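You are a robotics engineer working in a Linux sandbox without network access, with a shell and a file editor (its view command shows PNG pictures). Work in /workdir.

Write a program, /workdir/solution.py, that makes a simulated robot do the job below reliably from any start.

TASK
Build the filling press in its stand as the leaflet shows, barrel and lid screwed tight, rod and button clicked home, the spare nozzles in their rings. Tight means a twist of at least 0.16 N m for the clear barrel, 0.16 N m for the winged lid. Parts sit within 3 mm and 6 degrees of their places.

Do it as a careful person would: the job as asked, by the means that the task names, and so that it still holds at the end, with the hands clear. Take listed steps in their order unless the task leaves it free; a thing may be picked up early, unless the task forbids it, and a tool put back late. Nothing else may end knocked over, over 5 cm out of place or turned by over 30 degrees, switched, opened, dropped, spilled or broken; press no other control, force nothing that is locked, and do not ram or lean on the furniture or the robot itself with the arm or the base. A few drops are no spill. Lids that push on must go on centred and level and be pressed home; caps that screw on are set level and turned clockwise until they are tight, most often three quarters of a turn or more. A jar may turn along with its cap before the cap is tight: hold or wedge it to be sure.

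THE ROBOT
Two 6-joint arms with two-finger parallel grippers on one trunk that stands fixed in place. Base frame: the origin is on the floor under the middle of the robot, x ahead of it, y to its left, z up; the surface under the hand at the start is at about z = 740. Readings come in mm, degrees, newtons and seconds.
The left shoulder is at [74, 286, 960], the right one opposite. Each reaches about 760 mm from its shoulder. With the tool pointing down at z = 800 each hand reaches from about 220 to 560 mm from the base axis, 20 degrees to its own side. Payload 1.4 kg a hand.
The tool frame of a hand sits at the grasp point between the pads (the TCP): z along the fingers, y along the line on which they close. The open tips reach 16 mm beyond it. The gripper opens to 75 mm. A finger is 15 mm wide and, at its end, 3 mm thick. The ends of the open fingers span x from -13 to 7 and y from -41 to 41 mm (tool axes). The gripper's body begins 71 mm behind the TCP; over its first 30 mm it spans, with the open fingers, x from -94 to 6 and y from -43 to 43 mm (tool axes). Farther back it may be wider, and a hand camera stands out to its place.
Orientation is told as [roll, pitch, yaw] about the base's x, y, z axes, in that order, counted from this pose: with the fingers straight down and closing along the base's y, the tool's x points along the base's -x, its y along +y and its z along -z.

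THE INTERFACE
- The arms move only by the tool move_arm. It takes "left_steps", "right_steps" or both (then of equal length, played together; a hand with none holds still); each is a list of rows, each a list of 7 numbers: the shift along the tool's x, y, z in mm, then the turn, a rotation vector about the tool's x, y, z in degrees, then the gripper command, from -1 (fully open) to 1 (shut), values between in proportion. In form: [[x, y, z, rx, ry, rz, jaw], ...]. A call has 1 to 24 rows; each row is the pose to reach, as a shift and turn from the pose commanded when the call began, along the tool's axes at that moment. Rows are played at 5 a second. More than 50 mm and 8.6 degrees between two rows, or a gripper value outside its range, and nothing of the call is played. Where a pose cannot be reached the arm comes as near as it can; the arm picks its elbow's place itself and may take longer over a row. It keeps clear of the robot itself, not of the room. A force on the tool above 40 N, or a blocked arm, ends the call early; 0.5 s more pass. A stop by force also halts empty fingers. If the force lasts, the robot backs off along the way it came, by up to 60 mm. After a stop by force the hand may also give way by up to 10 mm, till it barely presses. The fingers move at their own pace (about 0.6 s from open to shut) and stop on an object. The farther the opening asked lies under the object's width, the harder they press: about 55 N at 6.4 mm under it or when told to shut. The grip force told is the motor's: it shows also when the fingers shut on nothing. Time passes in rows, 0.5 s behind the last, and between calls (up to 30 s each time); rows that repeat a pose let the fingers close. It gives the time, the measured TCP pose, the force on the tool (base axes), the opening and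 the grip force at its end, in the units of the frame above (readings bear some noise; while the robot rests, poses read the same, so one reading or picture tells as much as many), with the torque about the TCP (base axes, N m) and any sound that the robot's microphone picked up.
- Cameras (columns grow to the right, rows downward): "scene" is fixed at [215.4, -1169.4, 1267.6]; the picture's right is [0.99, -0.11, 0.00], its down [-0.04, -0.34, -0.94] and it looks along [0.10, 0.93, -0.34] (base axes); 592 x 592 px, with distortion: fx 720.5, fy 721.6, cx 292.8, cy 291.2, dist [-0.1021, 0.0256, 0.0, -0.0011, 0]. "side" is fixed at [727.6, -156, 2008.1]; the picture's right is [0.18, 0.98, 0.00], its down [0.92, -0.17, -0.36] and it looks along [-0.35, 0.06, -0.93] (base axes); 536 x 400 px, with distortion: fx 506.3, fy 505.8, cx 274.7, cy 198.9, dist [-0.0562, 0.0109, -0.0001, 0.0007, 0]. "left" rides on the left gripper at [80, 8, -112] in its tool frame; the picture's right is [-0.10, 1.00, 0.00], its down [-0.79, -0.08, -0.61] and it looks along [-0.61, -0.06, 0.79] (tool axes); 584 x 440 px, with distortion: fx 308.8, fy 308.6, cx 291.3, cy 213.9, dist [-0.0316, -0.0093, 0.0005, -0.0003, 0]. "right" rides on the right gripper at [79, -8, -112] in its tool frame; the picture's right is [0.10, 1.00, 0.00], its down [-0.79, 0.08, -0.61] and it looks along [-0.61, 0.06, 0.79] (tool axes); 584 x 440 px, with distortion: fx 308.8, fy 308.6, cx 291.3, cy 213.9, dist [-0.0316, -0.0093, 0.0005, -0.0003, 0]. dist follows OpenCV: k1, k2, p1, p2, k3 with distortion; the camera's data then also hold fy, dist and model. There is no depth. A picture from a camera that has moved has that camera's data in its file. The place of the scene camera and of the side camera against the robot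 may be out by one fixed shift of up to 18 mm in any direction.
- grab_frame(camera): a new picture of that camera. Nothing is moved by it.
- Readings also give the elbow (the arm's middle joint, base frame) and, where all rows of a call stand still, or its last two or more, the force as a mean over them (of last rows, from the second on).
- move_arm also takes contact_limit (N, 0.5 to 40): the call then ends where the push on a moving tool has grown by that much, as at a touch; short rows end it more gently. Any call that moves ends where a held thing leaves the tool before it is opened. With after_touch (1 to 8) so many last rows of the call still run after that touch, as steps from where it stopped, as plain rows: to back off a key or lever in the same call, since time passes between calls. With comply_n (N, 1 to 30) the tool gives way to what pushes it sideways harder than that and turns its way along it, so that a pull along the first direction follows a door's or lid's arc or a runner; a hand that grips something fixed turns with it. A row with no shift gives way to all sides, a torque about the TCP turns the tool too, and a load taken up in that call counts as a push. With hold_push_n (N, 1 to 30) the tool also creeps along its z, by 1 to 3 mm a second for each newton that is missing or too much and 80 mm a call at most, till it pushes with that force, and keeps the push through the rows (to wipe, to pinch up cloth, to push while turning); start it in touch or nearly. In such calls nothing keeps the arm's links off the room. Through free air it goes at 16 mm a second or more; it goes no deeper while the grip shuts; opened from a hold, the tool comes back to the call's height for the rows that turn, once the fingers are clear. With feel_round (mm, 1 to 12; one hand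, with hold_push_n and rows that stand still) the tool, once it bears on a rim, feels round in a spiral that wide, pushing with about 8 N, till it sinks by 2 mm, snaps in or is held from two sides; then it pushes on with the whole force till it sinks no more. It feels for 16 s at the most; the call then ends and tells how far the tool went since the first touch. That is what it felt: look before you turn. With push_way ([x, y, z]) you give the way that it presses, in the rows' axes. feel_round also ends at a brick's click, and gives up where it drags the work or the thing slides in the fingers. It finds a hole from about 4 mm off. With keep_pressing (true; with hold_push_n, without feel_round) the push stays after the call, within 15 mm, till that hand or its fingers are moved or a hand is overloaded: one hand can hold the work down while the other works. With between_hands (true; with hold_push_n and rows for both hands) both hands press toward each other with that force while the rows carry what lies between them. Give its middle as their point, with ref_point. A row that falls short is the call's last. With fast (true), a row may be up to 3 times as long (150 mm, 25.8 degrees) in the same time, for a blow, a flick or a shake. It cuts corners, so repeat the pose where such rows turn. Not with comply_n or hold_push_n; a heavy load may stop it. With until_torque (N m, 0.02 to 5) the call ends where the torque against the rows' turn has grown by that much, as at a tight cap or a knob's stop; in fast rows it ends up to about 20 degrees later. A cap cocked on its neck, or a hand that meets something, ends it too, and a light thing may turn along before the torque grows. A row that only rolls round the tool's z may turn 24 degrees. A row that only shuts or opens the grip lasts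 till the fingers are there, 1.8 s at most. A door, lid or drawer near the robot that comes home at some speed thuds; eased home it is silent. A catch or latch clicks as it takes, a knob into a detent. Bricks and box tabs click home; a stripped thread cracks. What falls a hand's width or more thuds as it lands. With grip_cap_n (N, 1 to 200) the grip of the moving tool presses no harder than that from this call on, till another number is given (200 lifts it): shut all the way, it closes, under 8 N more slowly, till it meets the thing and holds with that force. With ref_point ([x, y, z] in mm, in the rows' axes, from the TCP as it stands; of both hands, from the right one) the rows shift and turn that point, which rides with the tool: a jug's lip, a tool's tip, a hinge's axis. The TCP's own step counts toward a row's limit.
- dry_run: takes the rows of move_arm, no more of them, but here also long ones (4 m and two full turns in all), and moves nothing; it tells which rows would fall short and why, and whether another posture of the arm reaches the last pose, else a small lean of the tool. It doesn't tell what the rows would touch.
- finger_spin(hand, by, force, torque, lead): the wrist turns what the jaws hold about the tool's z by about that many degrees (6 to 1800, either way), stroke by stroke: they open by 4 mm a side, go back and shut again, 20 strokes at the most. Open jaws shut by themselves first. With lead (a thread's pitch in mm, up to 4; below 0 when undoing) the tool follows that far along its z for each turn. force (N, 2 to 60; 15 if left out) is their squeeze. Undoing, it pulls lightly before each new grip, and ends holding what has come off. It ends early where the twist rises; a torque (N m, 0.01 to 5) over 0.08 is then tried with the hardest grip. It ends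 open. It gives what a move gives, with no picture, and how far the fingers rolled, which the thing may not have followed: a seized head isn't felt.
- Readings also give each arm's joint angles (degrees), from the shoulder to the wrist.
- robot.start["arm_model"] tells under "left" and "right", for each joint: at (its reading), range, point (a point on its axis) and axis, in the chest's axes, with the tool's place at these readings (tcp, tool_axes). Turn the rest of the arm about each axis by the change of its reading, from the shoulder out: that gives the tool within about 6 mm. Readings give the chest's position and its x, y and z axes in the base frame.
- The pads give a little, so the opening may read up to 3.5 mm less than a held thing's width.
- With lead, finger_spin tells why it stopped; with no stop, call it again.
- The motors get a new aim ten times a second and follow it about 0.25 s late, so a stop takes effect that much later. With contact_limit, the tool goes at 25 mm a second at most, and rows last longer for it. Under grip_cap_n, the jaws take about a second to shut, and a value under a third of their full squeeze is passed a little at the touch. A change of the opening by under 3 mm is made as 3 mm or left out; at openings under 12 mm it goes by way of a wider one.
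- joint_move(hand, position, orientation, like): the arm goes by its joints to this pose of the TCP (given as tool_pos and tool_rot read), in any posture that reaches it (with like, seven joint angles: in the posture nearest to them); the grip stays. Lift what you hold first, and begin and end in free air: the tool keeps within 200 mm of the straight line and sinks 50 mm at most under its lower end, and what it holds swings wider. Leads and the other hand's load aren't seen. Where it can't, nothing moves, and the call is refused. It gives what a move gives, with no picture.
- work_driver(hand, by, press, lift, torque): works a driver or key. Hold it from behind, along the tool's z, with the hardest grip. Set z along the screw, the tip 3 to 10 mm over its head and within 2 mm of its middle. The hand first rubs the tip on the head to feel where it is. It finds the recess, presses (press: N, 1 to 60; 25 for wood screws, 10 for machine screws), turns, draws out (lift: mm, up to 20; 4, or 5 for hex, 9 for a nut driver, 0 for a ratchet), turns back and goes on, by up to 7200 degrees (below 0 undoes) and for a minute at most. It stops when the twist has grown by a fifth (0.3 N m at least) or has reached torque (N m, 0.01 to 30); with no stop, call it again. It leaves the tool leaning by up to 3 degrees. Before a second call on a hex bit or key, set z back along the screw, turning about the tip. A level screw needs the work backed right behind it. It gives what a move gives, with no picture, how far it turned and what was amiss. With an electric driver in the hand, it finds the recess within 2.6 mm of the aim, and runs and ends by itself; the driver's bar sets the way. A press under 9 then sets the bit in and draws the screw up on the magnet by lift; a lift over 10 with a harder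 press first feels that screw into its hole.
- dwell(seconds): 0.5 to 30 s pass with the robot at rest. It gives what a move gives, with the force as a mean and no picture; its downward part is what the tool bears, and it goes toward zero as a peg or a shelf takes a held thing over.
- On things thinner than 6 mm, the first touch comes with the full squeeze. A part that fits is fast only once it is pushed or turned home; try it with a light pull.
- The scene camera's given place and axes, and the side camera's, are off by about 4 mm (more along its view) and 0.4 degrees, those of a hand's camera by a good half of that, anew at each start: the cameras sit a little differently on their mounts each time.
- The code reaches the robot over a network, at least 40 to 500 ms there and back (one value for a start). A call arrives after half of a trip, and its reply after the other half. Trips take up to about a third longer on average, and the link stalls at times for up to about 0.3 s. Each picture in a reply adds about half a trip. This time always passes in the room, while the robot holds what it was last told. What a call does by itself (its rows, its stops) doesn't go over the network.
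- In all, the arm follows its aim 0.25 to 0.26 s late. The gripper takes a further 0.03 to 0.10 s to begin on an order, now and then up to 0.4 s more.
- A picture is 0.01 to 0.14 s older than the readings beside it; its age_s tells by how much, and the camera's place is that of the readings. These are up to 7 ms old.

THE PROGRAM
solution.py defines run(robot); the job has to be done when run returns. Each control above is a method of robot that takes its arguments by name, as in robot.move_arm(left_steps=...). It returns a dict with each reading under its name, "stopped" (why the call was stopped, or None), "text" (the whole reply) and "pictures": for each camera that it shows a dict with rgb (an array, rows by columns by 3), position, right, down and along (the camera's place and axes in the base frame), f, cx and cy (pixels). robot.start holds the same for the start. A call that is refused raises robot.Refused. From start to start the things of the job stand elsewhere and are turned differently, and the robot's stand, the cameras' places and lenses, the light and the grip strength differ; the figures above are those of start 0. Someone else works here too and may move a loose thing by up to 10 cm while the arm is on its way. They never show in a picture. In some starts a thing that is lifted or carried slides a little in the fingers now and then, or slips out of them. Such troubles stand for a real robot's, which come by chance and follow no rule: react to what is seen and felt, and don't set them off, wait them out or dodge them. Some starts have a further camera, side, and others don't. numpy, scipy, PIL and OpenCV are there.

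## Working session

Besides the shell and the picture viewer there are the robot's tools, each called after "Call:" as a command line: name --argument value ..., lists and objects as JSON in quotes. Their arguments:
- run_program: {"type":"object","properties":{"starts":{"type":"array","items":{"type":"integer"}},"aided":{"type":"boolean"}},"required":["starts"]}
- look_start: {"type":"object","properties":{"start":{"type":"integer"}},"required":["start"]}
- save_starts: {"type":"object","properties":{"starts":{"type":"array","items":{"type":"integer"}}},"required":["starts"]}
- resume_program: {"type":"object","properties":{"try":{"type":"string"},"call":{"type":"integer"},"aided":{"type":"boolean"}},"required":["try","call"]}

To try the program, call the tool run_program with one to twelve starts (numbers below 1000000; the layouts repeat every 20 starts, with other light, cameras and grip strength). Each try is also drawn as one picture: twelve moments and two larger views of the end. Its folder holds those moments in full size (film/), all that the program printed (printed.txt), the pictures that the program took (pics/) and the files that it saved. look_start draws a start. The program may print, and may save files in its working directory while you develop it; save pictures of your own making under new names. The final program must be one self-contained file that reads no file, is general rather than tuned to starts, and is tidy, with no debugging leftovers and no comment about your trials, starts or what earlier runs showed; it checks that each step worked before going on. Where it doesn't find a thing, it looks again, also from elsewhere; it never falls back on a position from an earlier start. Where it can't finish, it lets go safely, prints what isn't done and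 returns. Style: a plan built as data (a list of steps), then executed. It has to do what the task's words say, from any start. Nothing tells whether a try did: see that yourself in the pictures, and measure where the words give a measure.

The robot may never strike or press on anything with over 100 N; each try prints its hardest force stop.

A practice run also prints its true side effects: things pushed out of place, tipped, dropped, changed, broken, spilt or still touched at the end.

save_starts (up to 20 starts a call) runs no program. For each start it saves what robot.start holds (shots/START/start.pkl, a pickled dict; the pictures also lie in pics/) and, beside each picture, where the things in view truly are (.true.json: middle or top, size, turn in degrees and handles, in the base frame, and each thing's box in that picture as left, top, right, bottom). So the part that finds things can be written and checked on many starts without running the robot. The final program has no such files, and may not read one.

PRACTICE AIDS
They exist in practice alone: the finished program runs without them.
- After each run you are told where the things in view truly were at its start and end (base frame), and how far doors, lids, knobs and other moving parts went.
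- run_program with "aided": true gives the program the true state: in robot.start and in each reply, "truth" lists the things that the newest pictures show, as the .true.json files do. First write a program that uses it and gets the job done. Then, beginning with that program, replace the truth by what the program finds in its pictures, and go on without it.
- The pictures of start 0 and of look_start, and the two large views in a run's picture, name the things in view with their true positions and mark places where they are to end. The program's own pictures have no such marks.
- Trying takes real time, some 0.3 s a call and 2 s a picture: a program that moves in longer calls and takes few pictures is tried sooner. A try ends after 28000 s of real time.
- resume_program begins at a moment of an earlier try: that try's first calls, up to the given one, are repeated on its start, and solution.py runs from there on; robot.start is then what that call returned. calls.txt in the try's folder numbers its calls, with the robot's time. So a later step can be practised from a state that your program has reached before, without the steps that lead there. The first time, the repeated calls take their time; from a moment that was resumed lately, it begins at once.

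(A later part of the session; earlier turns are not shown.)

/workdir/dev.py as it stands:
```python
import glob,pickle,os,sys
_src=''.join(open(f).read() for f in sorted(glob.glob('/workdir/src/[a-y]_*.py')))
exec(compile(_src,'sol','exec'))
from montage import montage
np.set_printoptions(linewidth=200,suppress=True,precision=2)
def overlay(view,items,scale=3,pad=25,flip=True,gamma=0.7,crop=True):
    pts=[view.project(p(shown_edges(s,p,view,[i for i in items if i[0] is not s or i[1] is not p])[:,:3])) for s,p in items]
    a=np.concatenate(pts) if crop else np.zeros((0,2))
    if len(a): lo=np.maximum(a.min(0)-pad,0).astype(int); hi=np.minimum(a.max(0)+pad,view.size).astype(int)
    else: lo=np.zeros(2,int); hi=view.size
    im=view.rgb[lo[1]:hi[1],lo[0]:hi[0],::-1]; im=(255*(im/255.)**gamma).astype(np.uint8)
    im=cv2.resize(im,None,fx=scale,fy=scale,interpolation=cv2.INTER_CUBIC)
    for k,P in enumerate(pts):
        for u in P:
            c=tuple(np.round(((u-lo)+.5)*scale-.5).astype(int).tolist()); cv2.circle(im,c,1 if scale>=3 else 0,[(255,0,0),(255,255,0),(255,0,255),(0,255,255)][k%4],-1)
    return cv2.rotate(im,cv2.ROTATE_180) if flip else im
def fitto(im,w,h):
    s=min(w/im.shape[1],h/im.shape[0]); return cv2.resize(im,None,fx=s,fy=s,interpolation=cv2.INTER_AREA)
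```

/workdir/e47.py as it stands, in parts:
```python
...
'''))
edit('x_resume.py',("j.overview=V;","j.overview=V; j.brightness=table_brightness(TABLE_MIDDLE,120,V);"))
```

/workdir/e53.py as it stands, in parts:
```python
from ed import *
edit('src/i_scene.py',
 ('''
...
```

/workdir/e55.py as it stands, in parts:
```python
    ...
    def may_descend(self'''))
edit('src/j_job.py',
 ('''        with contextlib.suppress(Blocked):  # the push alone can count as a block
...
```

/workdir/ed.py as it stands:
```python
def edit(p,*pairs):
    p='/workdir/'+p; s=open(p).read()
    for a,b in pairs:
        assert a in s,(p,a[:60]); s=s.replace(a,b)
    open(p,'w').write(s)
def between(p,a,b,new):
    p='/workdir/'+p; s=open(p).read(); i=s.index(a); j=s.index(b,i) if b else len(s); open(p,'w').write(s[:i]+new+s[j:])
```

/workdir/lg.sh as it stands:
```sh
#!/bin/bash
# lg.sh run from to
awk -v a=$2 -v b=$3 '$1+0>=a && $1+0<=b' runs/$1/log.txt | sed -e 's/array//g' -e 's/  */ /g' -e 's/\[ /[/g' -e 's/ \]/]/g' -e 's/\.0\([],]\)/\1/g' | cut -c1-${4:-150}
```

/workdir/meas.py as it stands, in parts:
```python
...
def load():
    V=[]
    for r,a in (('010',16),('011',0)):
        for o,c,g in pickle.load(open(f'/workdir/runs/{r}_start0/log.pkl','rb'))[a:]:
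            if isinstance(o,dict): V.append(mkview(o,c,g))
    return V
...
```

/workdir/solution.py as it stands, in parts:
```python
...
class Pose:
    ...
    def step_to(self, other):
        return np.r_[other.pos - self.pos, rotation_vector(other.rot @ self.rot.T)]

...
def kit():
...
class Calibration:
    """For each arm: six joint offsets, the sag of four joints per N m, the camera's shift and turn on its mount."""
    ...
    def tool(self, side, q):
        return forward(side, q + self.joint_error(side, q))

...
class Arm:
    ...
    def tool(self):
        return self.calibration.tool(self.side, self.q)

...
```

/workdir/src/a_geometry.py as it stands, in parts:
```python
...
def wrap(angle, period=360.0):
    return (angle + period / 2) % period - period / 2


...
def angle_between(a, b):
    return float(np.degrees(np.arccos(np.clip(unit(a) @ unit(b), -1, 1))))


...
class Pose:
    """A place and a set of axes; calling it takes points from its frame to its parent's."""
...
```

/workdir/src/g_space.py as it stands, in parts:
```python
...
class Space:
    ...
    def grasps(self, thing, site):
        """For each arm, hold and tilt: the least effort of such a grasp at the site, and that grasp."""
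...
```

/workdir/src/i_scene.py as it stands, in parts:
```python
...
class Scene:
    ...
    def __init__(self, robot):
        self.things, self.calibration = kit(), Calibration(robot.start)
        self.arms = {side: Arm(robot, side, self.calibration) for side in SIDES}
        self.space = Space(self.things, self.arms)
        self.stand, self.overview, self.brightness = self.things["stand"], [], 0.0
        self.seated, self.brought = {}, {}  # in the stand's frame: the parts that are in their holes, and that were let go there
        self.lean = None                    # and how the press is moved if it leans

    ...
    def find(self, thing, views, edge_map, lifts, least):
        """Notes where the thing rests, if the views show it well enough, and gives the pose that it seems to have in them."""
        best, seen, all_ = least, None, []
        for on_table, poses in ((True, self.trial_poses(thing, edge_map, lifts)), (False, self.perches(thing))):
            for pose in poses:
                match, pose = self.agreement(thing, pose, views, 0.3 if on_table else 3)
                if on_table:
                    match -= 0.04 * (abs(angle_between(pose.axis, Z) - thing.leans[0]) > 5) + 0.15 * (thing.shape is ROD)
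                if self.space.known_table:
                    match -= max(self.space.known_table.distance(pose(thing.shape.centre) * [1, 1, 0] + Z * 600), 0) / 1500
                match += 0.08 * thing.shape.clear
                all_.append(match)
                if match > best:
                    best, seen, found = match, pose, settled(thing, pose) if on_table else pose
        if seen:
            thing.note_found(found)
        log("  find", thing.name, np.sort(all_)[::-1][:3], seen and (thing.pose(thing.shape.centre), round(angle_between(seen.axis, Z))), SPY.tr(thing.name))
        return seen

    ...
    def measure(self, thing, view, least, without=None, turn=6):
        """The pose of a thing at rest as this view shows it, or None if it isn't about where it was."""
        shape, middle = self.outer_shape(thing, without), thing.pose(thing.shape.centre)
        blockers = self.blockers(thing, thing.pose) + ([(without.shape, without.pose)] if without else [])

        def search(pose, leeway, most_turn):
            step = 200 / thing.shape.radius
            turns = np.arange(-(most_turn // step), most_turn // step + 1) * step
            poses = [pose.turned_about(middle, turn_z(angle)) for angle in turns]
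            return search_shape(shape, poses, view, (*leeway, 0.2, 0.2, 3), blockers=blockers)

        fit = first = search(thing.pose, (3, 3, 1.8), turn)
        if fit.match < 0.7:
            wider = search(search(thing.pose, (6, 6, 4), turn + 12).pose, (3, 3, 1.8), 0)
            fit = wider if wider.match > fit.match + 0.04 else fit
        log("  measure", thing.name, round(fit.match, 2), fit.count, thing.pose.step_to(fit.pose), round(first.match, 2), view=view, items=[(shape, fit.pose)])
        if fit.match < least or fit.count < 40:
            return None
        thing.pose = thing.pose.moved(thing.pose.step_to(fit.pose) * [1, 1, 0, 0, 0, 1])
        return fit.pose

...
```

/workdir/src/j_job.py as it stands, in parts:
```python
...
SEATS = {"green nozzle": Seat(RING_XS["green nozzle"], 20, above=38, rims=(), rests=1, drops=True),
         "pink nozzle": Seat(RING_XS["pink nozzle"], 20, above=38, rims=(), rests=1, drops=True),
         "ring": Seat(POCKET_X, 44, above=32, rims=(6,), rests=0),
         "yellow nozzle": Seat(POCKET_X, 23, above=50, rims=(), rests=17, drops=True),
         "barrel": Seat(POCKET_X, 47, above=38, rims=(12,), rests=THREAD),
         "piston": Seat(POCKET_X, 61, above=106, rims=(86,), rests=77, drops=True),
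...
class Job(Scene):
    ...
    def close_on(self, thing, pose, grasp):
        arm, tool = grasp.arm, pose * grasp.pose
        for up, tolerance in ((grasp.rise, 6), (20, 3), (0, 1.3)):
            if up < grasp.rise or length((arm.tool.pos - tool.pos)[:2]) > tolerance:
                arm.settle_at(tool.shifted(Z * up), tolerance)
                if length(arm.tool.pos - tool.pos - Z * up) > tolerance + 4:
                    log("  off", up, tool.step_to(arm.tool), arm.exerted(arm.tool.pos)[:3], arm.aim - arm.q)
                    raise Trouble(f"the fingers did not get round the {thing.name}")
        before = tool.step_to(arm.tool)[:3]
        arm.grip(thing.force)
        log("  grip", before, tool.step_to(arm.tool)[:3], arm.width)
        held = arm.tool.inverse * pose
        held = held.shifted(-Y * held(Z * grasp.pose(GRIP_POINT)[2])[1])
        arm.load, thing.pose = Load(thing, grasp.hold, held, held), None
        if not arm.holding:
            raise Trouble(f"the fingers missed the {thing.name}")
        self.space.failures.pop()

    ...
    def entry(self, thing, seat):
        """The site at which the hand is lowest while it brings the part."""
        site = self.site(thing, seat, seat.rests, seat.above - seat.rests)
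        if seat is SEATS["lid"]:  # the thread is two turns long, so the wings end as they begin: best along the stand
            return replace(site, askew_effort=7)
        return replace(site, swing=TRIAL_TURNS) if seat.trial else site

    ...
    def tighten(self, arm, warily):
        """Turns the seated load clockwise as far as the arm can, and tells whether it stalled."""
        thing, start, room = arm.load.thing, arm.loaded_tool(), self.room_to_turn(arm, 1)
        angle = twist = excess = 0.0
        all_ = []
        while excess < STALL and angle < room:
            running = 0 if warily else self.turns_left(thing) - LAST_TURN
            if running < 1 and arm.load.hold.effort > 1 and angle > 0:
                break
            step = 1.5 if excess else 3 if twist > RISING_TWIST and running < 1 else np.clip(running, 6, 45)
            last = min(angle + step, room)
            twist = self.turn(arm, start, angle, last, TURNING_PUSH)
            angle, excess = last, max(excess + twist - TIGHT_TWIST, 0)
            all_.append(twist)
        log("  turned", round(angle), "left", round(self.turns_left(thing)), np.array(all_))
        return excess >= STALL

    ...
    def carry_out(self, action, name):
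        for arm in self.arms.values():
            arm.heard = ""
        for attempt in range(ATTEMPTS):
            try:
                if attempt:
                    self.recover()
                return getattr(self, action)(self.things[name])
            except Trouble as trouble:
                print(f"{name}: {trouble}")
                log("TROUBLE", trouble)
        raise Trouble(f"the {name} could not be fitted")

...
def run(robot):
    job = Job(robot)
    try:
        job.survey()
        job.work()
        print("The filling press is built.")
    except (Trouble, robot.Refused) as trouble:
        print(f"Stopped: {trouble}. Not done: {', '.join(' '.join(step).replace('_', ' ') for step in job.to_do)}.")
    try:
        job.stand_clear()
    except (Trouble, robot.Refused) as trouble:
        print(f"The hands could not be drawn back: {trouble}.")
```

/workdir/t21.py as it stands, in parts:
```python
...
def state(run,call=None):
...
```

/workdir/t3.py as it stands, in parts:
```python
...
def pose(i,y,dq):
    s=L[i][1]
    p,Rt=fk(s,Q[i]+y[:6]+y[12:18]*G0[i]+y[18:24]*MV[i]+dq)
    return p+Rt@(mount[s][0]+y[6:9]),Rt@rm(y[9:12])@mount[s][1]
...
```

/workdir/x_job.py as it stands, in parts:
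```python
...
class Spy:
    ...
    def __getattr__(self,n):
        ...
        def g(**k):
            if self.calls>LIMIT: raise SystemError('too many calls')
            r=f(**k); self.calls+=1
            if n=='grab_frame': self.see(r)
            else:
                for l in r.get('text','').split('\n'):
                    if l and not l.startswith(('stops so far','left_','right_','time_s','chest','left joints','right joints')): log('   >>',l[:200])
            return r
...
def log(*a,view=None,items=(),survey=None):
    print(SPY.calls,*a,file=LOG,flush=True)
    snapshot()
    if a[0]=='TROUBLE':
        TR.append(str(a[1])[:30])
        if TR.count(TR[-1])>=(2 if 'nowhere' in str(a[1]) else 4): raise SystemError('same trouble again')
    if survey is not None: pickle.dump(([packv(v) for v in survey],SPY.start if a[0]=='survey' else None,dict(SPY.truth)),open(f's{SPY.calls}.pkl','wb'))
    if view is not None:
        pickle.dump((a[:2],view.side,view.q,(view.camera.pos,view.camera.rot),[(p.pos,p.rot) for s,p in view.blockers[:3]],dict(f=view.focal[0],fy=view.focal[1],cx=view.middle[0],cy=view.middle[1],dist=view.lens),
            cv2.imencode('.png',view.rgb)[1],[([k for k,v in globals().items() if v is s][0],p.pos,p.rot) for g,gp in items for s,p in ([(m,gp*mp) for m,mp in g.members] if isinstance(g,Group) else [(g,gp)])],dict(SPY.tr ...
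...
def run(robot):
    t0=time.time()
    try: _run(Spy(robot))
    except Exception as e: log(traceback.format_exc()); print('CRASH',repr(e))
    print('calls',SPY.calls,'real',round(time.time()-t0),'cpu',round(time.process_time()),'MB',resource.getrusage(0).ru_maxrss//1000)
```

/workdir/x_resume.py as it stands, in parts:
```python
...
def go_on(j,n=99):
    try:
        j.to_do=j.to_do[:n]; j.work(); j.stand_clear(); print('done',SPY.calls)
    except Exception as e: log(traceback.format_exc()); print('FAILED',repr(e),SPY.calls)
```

View /workdir/v/leafA.png

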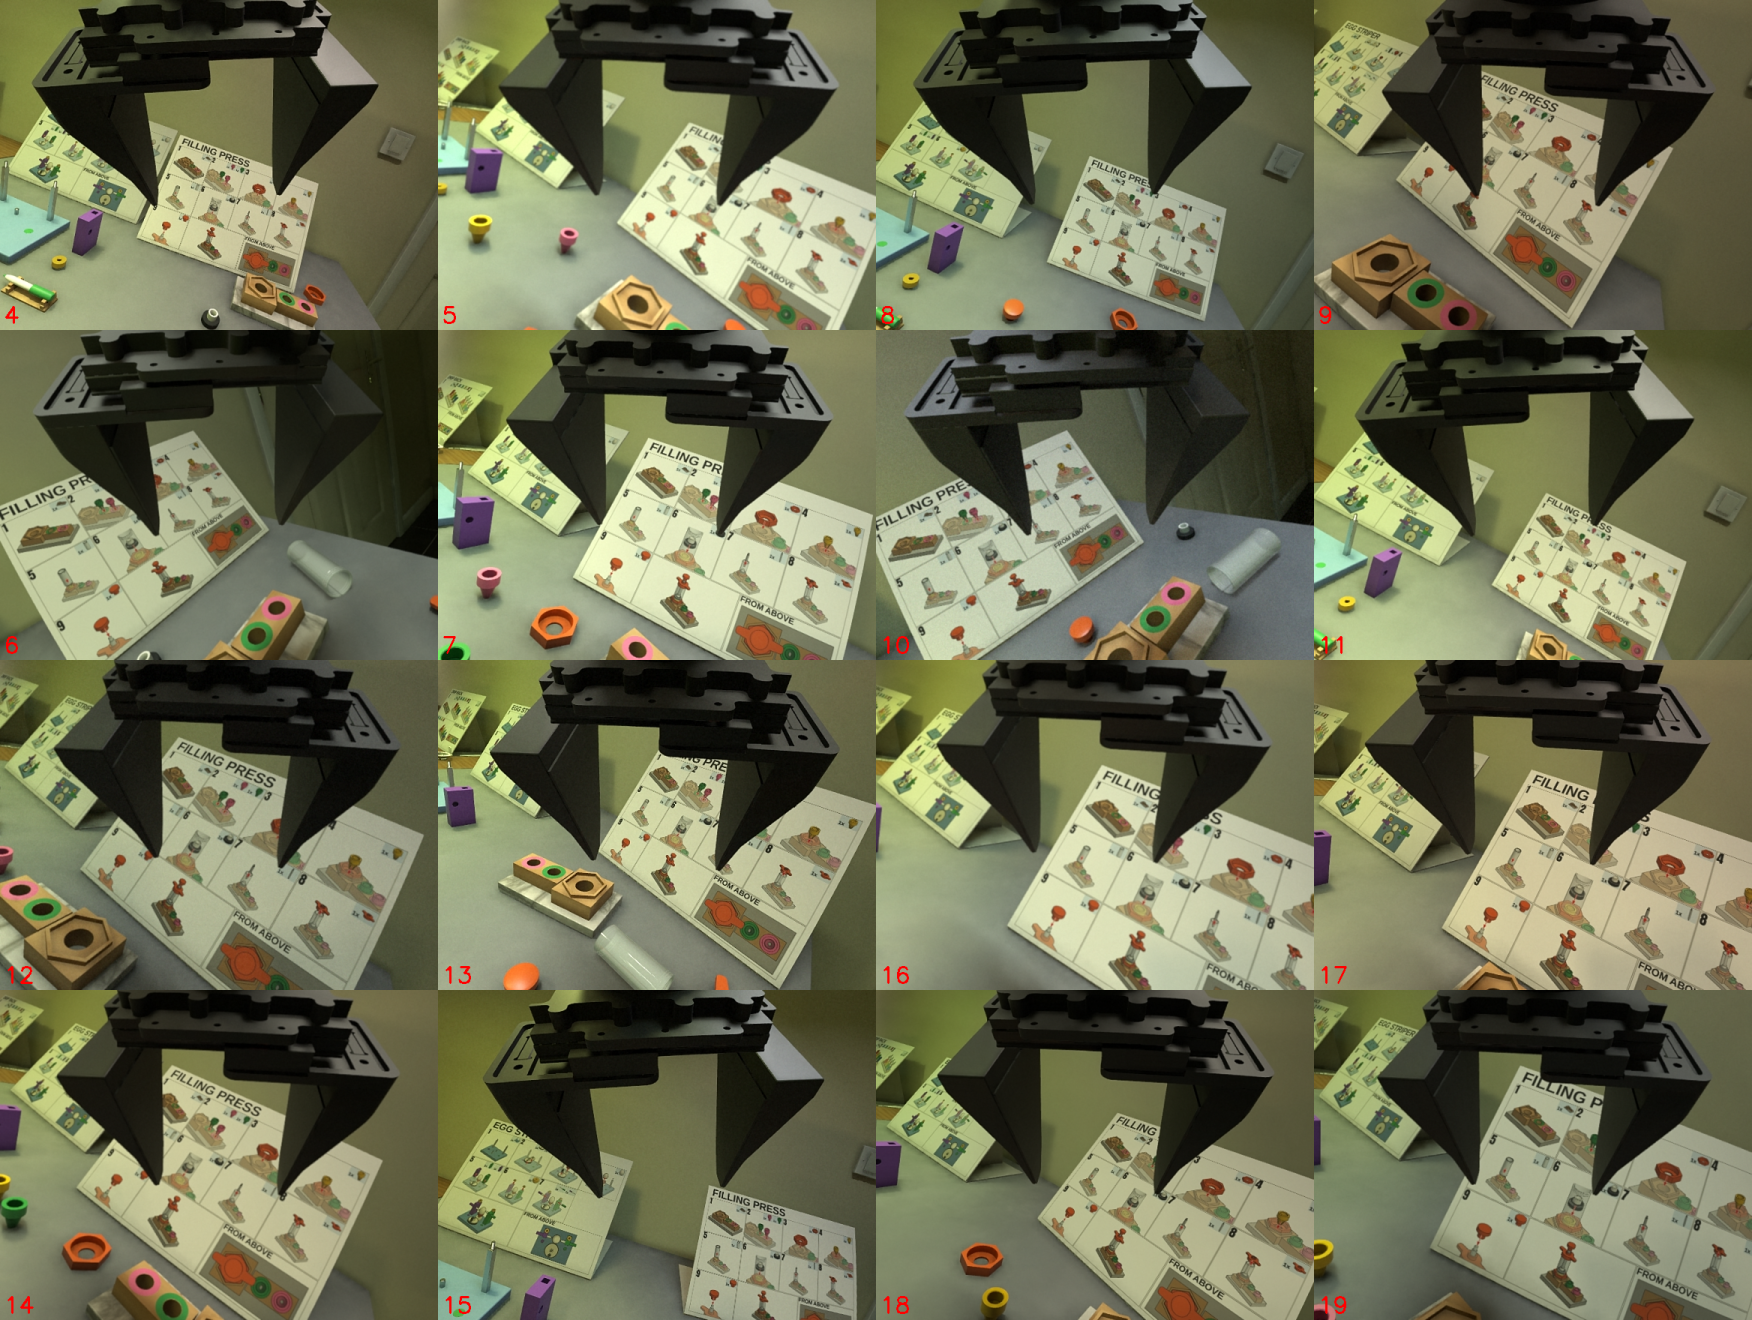

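View /workdir/v/leaf8.png

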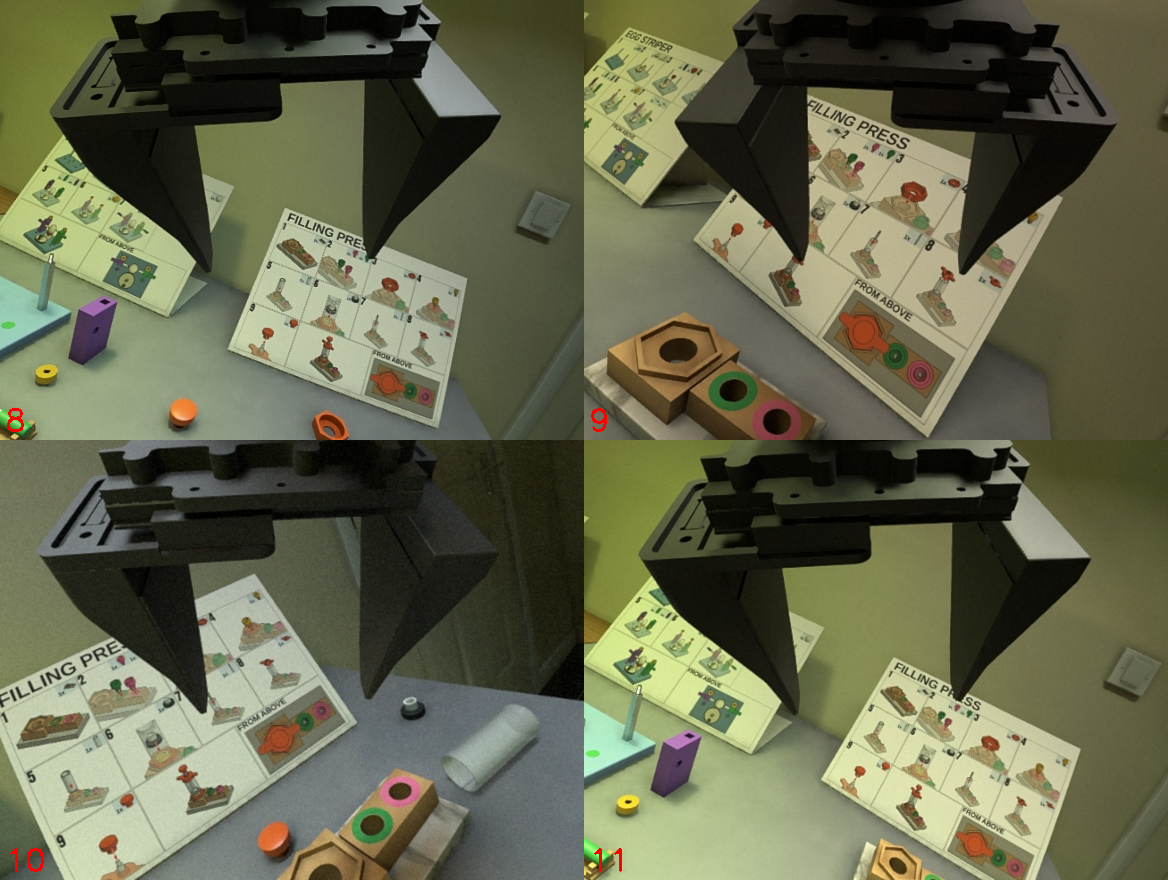

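```bash
cd /workdir && cat > t58.py <<'E'
import glob,pickle,os,sys
from surv import *
for d in sorted(glob.glob('runs/04[6-9]_*')+glob.glob('runs/05[2-9]_*')+glob.glob('runs/0[6-9][0-9]_*')):
    fs=glob.glob(d+'/st*.pkl')
    if not fs: continue
    S=pickle.load(open(max(fs,key=lambda f:int(os.path.basename(f)[2:-4])),'rb')); T=S['truth']
    if 'lid' in T and T['lid']['centre'][2]>885 and T['button']['centre'][2]>920:
        print(d[5:],'lid-stand %.0f'%wrap(T['lid']['yaw']-T['stand']['yaw'],180),'ring %.0f'%wrap(T['ring']['yaw']-T['stand']['yaw'],60),T['stand']['centre'][:2], 'believed %.0f'%wrap(Pose(*S['seated']['lid']).yaw,180))
E
python3 t58.py
```

```text
046_start25 lid-stand -1 ring -3 [575.0, -14.0] believed -0
046_start27 lid-stand 1 ring -2 [540.0, -41.0] believed -0
046_start28 lid-stand 0 ring -3 [365.0, -162.0] believed -3
046_start31 lid-stand 0 ring -2 [606.0, 74.0] believed -2
046_start53 lid-stand 0 ring -2 [565.0, 24.0] believed -3
046_start64 lid-stand 64 ring -3 [666.0, 39.0] believed 65
049_start25 lid-stand 3 ring 0 [575.0, -16.0] believed -2
049_start27 lid-stand 0 ring -3 [540.0, -41.0] believed -1
049_start30 lid-stand 1 ring -2 [530.0, 40.0] believed -2
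049_start31 lid-stand 0 ring -3 [606.0, 74.0] believed -3
052_start25 lid-stand 1 ring -1 [577.0, -15.0] believed -2
052_start26 lid-stand 0 ring -2 [531.0, 63.0] believed -0
052_start28 lid-stand 0 ring -3 [366.0, -160.0] believed -2
052_start30 lid-stand 0 ring -2 [530.0, 39.0] believed -1
052_start32 lid-stand 0 ring -2 [474.0, 156.0] believed -2
052_start35 lid-stand 0 ring -3 [563.0, -26.0] believed -15
052_start64 lid-stand 60 ring -3 [665.0, 39.0] believed 57
058_start36 lid-stand 0 ring -3 [472.0, -181.0] believed -2
058_start37 lid-stand 0 ring -3 [514.0, -19.0] believed -1
058_start38 lid-stand 1 ring -3 [549.0, -68.0] believed -2
058_start39 lid-stand -7 ring -3 [456.0, -29.0] believed -7
058_start45 lid-stand 1 ring -1 [577.0, -15.0] believed -2
058_start55 lid-stand 1 ring -2 [573.0, -33.0] believed -1
058_start84 lid-stand 44 ring -3 [666.0, 39.0] believed 43
```

```bash
cd /workdir && grep -n "=====" runs/058_start39/log.txt | cut -c1-60 | tail -3; ./lg.sh 058_start39 735 830 170 | head -60; cat > t59.py <<'E'
from t21 import *
j=state('058_start84',657)
lid=j.things['lid']; site=j.entry(lid,SEATS['lid'])
e,g=j.space.grasps(lid,site)
for k in np.argsort(e)[:12]: print(round(e[k],1),g[k].arm.side,g[k].hold.width,g[k].hold.spins,round(angle_between(g[k].pose.axis,-Z)))
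s2=replace(site,askew_effort=1000)
e,g=j.space.grasps(lid,s2)
for k in np.argsort(e)[:8]: print('aligned',round(e[k],1),g[k].arm.side,g[k].hold.width,g[k].hold.spins,round(angle_between(g[k].pose.axis,-Z)))
E
python3 t59.py; ./lg.sh 058_start84 657 700 170
```

```text
228:737 ===== click_home rod
251:779 ===== screw_tight lid
290:914 ===== click_home button
737 measure stand 0.82 548 [0.66 1.04 0.19 0.12 0.15 0.68] 0.82
737 check piston 0.52 263 [-0.13 0.22 0.21 0.3 0.25 -0.02]
737 truth ([461, 11, 812], [801, 824], 160, 0)
737 ===== click_home rod
738 >> every row is in reach
738 take rod right tilt 30 80 False [257.5 45.49 743.26] to goal
742 measure rod 0.82 164 [0.61 1.46 1. -0.02 0.15 -3.51] 0.82
746 grip [-0.45 -0.6 -0.16] [-0.88 -1. -0.35] 10.9
749 in hand 0.91 163 [-0.24 0.71 -0.17 -0.24 1.44 0.57]
753 in hand 0.89 164 [-0.39 0.76 0.22 -0.24 1.63 0.59]
757 glance 0 80
757 measure stand 0.76 650 [0.64 -2.08 0.59 0.09 0.12 -0.26] 0.76
757 refined 0.8 201 [-0.6 0.87 0.07]
766 over at [2.2 -3. 12.6] lean [-0.6 -0.6] yaw 0.0 F [0.1 -0.1 1.]
767 touch at [1.1 -2.1 7.8] lean [-0.4 -0.5] yaw 0.0 F [1.2 0.6 -2.3]
768 rocked at [-0.4 -2.7 8.1] lean [-0.7 -0.1] yaw 0.1 F [0.6 0.4 -3.6]
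769 rocked at [-2.2 1. -0.8] lean [-0.2 -0.1] yaw 0.1 F [-0.8 -0.7 -0.8]
770 down at [-3.1 0.3 -1.6] lean [-0.1 0.] yaw 0.1 F [0. -0.1 -2.8]
771 6 N at [2.5 2.6 -2.1] lean [0.2 0.] yaw 0.1 F [-0.2 0.3 -3.]
772 10 N at [2.5 1.8 -2.3] lean [0.1 0.] yaw 0.0 F [-0.2 0.2 -2.9]
773 14 N at [2.7 1. -2.] lean [-0. -0.4] yaw -0.1 F [-0.2 0. -3.2]
774 >> heard: snap
774 17 N at [2.2 2.1 -2.6] lean [0.1 -0.1] yaw -0.0 F [-0. -0.3 -2.9]
779 measure stand 0.77 322 [-2.4 0.81 0.38 0.05 0.15 -0.83] 0.77
779 check rod 0.72 173 [-0.17 -0.47 -0.93 -0.14 0.36 -8.9]
779 truth ([461, 9, 867], [813, 921], -136, 0)
779 ===== screw_tight lid
779 take lid right tilt 22 3.5 False [372.8 -249.95 740.] to goal
783 measure lid 0.79 359 [-0.19 0.11 0.62 -0.06 0.07 0.07] 0.79
789 grip [0.96 0.55 0.57] [0.75 0.53 0.4] 47.9
792 in hand 0.78 323 [0.6 -0.21 0.36 0.3 0.74 0.23]
796 in hand 0.7 322 [0.42 -0.21 0.69 0.2 0.77 0.27]
796 measure stand 0.83 468 [1.2 -0.05 0.92 0.25 0.24 0.69] 0.83
801 over at [0.2 -0.2 38.] lean [-0.1 -0.2] yaw 2.9 F [-0. 0.1 -0.1]
802 touch at [0.3 -1.4 26.5] lean [-0.3 -0.4] yaw 3.0 F [0.3 -0.1 0.5]
805 over at [0.8 -0.9 26.8] lean [-0.3 -0.4] yaw 2.9 F [0.3 0. 0.4]
806 touch at [-0.7 0.8 19.6] lean [0.3 0.] yaw 2.9 F [0.2 -0.1 -0.1]
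807 rocked at [3.3 -4.2 9.7] lean [-1.4 -1.] yaw 3.1 F [0. 0.2 -1.5]
810 over at [-0.3 0. 15.8] lean [-0.1 0.] yaw 3.0 F [-0.1 -0.1 0.5]
811 touch at [-1. 0.4 8.4] lean [0.3 0.3] yaw 3.0 F [0.4 0.1 -1.8]
812 down at [-1. -0.3 9.] lean [0.1 0.] yaw 3.0 F [-0.1 0.2 -3.2]
814 turned 90 left 630 [0.14 0.06]
817 stroke left 30 3.5
823 measure lid 0.81 314 [2.25 1.56 -0.95 -0.03 0.13 0.27] 0.81
828 grip [-0.95 0.33 -0.28] [-0.56 -0.08 -0.3] 47.9
8.4 left 48.8 (30, 210) 60
8.5 left 22 (75, 255) 52
8.8 left 22 (60, 240) 52
8.9 left 22 (90, 270) 52
9.2 left 48.8 (30, 210) 70
9.4 right 48.8 (-30, 150) 70
10.0 left 22 (75, 255) 60
10.1 left 22 (60, 240) 60
10.1 left 22 (90, 270) 60
10.4 left 22 (45, 225) 60
10.5 left 22 (105, 285) 60
10.8 left 22 (45, 225) 52
aligned 8.4 left 48.8 (30, 210) 60
aligned 8.5 left 22 (75, 255) 52
aligned 8.8 left 22 (60, 240) 52
aligned 8.9 left 22 (90, 270) 52
aligned 9.2 left 48.8 (30, 210) 70
aligned 9.4 right 48.8 (-30, 150) 70
aligned 10.0 left 22 (75, 255) 60
aligned 10.1 left 22 (60, 240) 60
657 glance 10 40
657 measure stand 0.86 670 [-0.41 -0.52 -0.4 -0.14 0.08 0.42] 0.86
657 refined 0.65 210 [-0.52 -0.28 -0.69]
657 check rod 0.85 143 [0.16 -0.18 -0.12 -0.22 0.25 5.9]
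657 truth ([670, 78, 867], [813, 921], -68, 0)
657 ===== screw_tight lid
657 take lid left tilt 45 3.5 False [500.71 -76.47 740.] to goal
661 measure lid 0.82 339 [-1.86 -0.93 0.38 -0.1 0.18 -6.52] 0.82
666 grip [0.06 -0.39 0.63] [-0.01 -0.6 0.8] 47.8
669 in hand 0.83 306 [-0.33 0.15 0.11 0.56 0.21 -0.51]
673 in hand 0.88 306 [-0.34 0.1 0.13 0.44 0.25 -0.65]
677 glance 0 80
677 moved? 0.81 441 0.79 476
677 measure stand 0.86 872 [0.43 0.26 -0.28 -0.19 0.02 -0.08] 0.86
677 refined 0.71 314 [1.15 1.69 0.53]
686 over at [-0.2 0.2 37.] lean [-0. -0.] yaw 48.1 F [0.1 0. -0.1]
687 touch at [0.3 -1.6 25.5] lean [-0.5 0.1] yaw 48.0 F [0.1 0.1 0.5]
688 over at [0. 0.1 28.2] lean [0. -0.1] yaw 48.0 F [-0. 0. 0.2]
689 touch at [0.2 -0.5 14.8] lean [-0.1 -0.] yaw 48.1 F [0. 0.1 -0.4]
694 over at [0.6 -1.3 13.5] lean [-0.3 0.] yaw 48.0 F [0.4 0. -0.9]
695 touch at [0.4 0.6 6.2] lean [0.1 -0.2] yaw 47.9 F [0.7 -0.2 -1.]
696 down at [2.3 0.5 5.7] lean [0.2 -0.2] yaw 47.8 F [-0.4 0.4 -3.]
697 turned 30 left 690 [0.18]
700 stroke left 70 16.5
```

```bash
cd /workdir && ./lg.sh 058_start39 828 914 190 | grep -v "grip\|stroke"; grep "turned\|truth\|=====" runs/058_start39/log.txt | sed -n 8,32p | sed -e 's/  */ /g' | cut -c1-200
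```

```text
832 turned 140 left 490 [0.14 0.14 0.16 0.24]
840 measure lid 0.78 309 [1.3 0.54 -0.53 0.01 0.13 0.26] 0.78
847 turned 135 left 356 [0.1 0.2 0.13]
855 measure lid 0.83 317 [2.63 2.35 -1.25 0.01 0.13 0.52] 0.83
863 turned 135 left 221 [0.11 0.15 0.18]
871 measure lid 0.8 317 [3.43 1.39 -0.95 0.02 0.13 -0.35] 0.8
878 turned 140 left 81 [0.1 0.23 0.3 0.2]
887 measure lid 0.8 314 [2.18 1.07 -0.85 0.01 0.07 -0.] 0.8
909 turned 99 left -19 [0.16 0.07 0.12 0.13 0.1 0.11 0.09 0.15 0.09 0.15 0.14 0.28 0.31 0.32 0.41 0.49 0.35 0.66 0.79]
914 measure stand 0.8 505 [0.57 2.01 0.15 -0.05 0.39 0.17] 0.8
914 check lid 0.79 316 [0.78 -0.59 -0.87 -0.11 0.42 0.55]
914 truth ([461, 11, 888], [876, 899], 76, 0)
914 ===== click_home button
914 take button left tilt 30 12 False [316.44 249.93 740.] to goal
186 truth ([462.0, 10.0, 782.0], [763.0, 801.0], 173.0, 0)
186 ===== screw_tight barrel
256 turned 85 left 635 [0.11 0.08]
272 turned 150 left 485 [0.08 0.16 0.08 0.19]
288 turned 150 left 335 [0.11 0.18 0.07 0.19]
304 turned 150 left 185 [0.09 0.08 0.06 0.09]
326 turned 150 left 35 [0.15 0.15 0.16 0.16 0.15 0.17 0.17 0.13 0.09]
350 turned 52 left -17 [0.11 0.12 0.11 0.23 0.27 0.32 0.31 0.36 0.38 0.37 0.77 0.82]
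355 truth ([461.0, 11.0, 837.0], [787.0, 887.0], -145.0, 180)
355 ===== try_thread lid
420 truth ([396.0, -244.0, 780.0], [768.0, 791.0], 39.0, 0)
420 ===== turn_over barrel
507 truth ([445.0, -167.0, 817.0], [767.0, 868.0], -154.0, 179)
507 ===== screw_tight barrel
602 turned 80 left 640 [0.13 0.07]
618 turned 140 left 500 [0.1 0.15 0.19 0.16]
635 turned 150 left 350 [0.1 0.06 0.14 0.17]
654 turned 150 left 200 [0.16 0.12 0.1 0.13]
675 turned 155 left 45 [0.06 0.15 0.11 0.1 0.2 0.12 0.1 0.05]
701 turned 58 left -13 [0.13 0.15 0.16 0.15 0.15 0.25 0.32 0.37 0.42 0.42 0.39 0.59 0.84]
706 truth ([461.0, 11.0, 837.0], [787.0, 887.0], -115.0, 0)
706 ===== try_thread lid
706 truth ([396.0, -243.0, 751.0], [740.0, 763.0], 39.0, 0)
706 ===== set_in piston
737 truth ([461.0, 11.0, 812.0], [801.0, 824.0], 160.0, 0)
```

```bash
cd /workdir && cat > e56.py <<'E'
from ed import *
edit('src/j_job.py',
 ("        before = tool.step_to(arm.tool)[:3]\n","        before = tool.step_to(arm.tool)[:3] #DEV\n"),
 ("        all_ = []\n","        all_ = [] #DEV\n"),
 ("            all_.append(twist)\n","            all_.append(twist) #DEV\n"),
 ("askew_effort=7)","askew_effort=14)"),
 ("            except Trouble as trouble:\n                print(f\"{name}: {trouble}\")","            except (Trouble, self.robot.Refused) as trouble:\n                print(f\"{name}: {trouble}\")"),
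 ("""    except (Trouble, robot.Refused) as trouble:
        print(f"Stopped""","""    except Exception as trouble:  # whatever went wrong, the hands must let go and draw back
        log(traceback.format_exc())
        print(f"Stopped"""),
 ("""    except (Trouble, robot.Refused) as trouble:
        print(f"The hands""","""    except Exception as trouble:
        log(traceback.format_exc())
        print(f"The hands"""),
 )
edit('src/i_scene.py',
 ("        best, seen, all_ = least, None, []\n","        best, seen, found = least, None, None\n        all_ = [] #DEV\n"),
 ("                all_.append(match)\n","                all_.append(match) #DEV\n"),
 ("        fit = first = search(thing.pose, (3, 3, 1.8), turn)\n","        fit = search(thing.pose, (3, 3, 1.8), turn)\n        first = fit #DEV\n"),
 ("        self.things, self.calibration = kit(), Calibration(robot.start)\n","        self.robot, self.things, self.calibration = robot, kit(), Calibration(robot.start)\n"),
 )
edit('x_job.py',("raise SystemError('too many calls')","raise SystemExit('too many calls')"),("raise SystemError('same trouble again')","raise SystemExit('same trouble again')"),
 ("    except Exception as e: log(traceback.format_exc()); print('CRASH'","    except BaseException as e: log(traceback.format_exc()); print('CRASH'"))
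edit('x_resume.py',("except Exception as e","except BaseException as e"))
E
python3 e56.py; cat > final.py <<'E'
"""src -> solution.py without the development logging"""
import ast,glob,re,builtins
src=''.join(open(f).read() for f in sorted(glob.glob('/workdir/src/[a-y]_*.py')))
lines=src.split('\n'); drop=set()
for n in ast.walk(ast.parse(src)):
    if isinstance(n,ast.Expr):
        v=n.value.body if isinstance(n.value,ast.IfExp) else n.value
        if isinstance(v,ast.Call) and getattr(v.func,'id',None) in('log','report'): drop|=set(range(n.lineno-1,n.end_lineno))
out='\n'.join(l for i,l in enumerate(lines) if i not in drop and not l.endswith('#DEV')).rstrip()+'\n'
tree=ast.parse(out)
assert not re.search(r'\b(SPY|log\(|report\(|traceback|DEV)',out)
# names used but never bound, names bound but never used
bound,used=set(dir(builtins)),set()
for n in ast.walk(tree):
    if isinstance(n,ast.Name): (used if isinstance(n.ctx,ast.Load) else bound).add(n.id)
    elif isinstance(n,(ast.FunctionDef,ast.ClassDef)): bound.add(n.name)
    elif isinstance(n,ast.arg): bound.add(n.arg)
    elif isinstance(n,ast.alias): bound.add((n.asname or n.name).split('.')[0])
    elif isinstance(n,ast.ExceptHandler) and n.name: bound.add(n.name)
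    elif isinstance(n,ast.Attribute): used.add(n.attr); bound.add(n.attr)
print('unbound',used-bound); print('unused',sorted(bound-used-set(dir(builtins))))
for f in ast.walk(tree):
    if isinstance(f,ast.FunctionDef):
        st={n.id for n in ast.walk(f) if isinstance(n,ast.Name) and not isinstance(n.ctx,ast.Load)}|{a.arg for a in f.args.args}
        ld={n.id for n in ast.walk(f) if isinstance(n,ast.Name) and isinstance(n.ctx,ast.Load)}
        if st-ld-{'_','self'}: print(' unused in',f.name,st-ld-{'_','self'})
print(len(out.split('\n')),'lines; long:',[(i+1,len(l)) for i,l in enumerate(out.split('\n')) if len(l)>140])
open('/workdir/solution.py','w').write(out)
E
python3 final.py && python3 -c "import solution"
```

```text
unbound set()
unused ['_', '__call__', '__mul__', 'click_home', 'run', 'screw_tight', 'set_in', 'try_thread', 'turn_over']
 unused in outline {'eye'}
2322 lines; long: [(575, 144), (1223, 142), (1700, 143), (1890, 143)]
```

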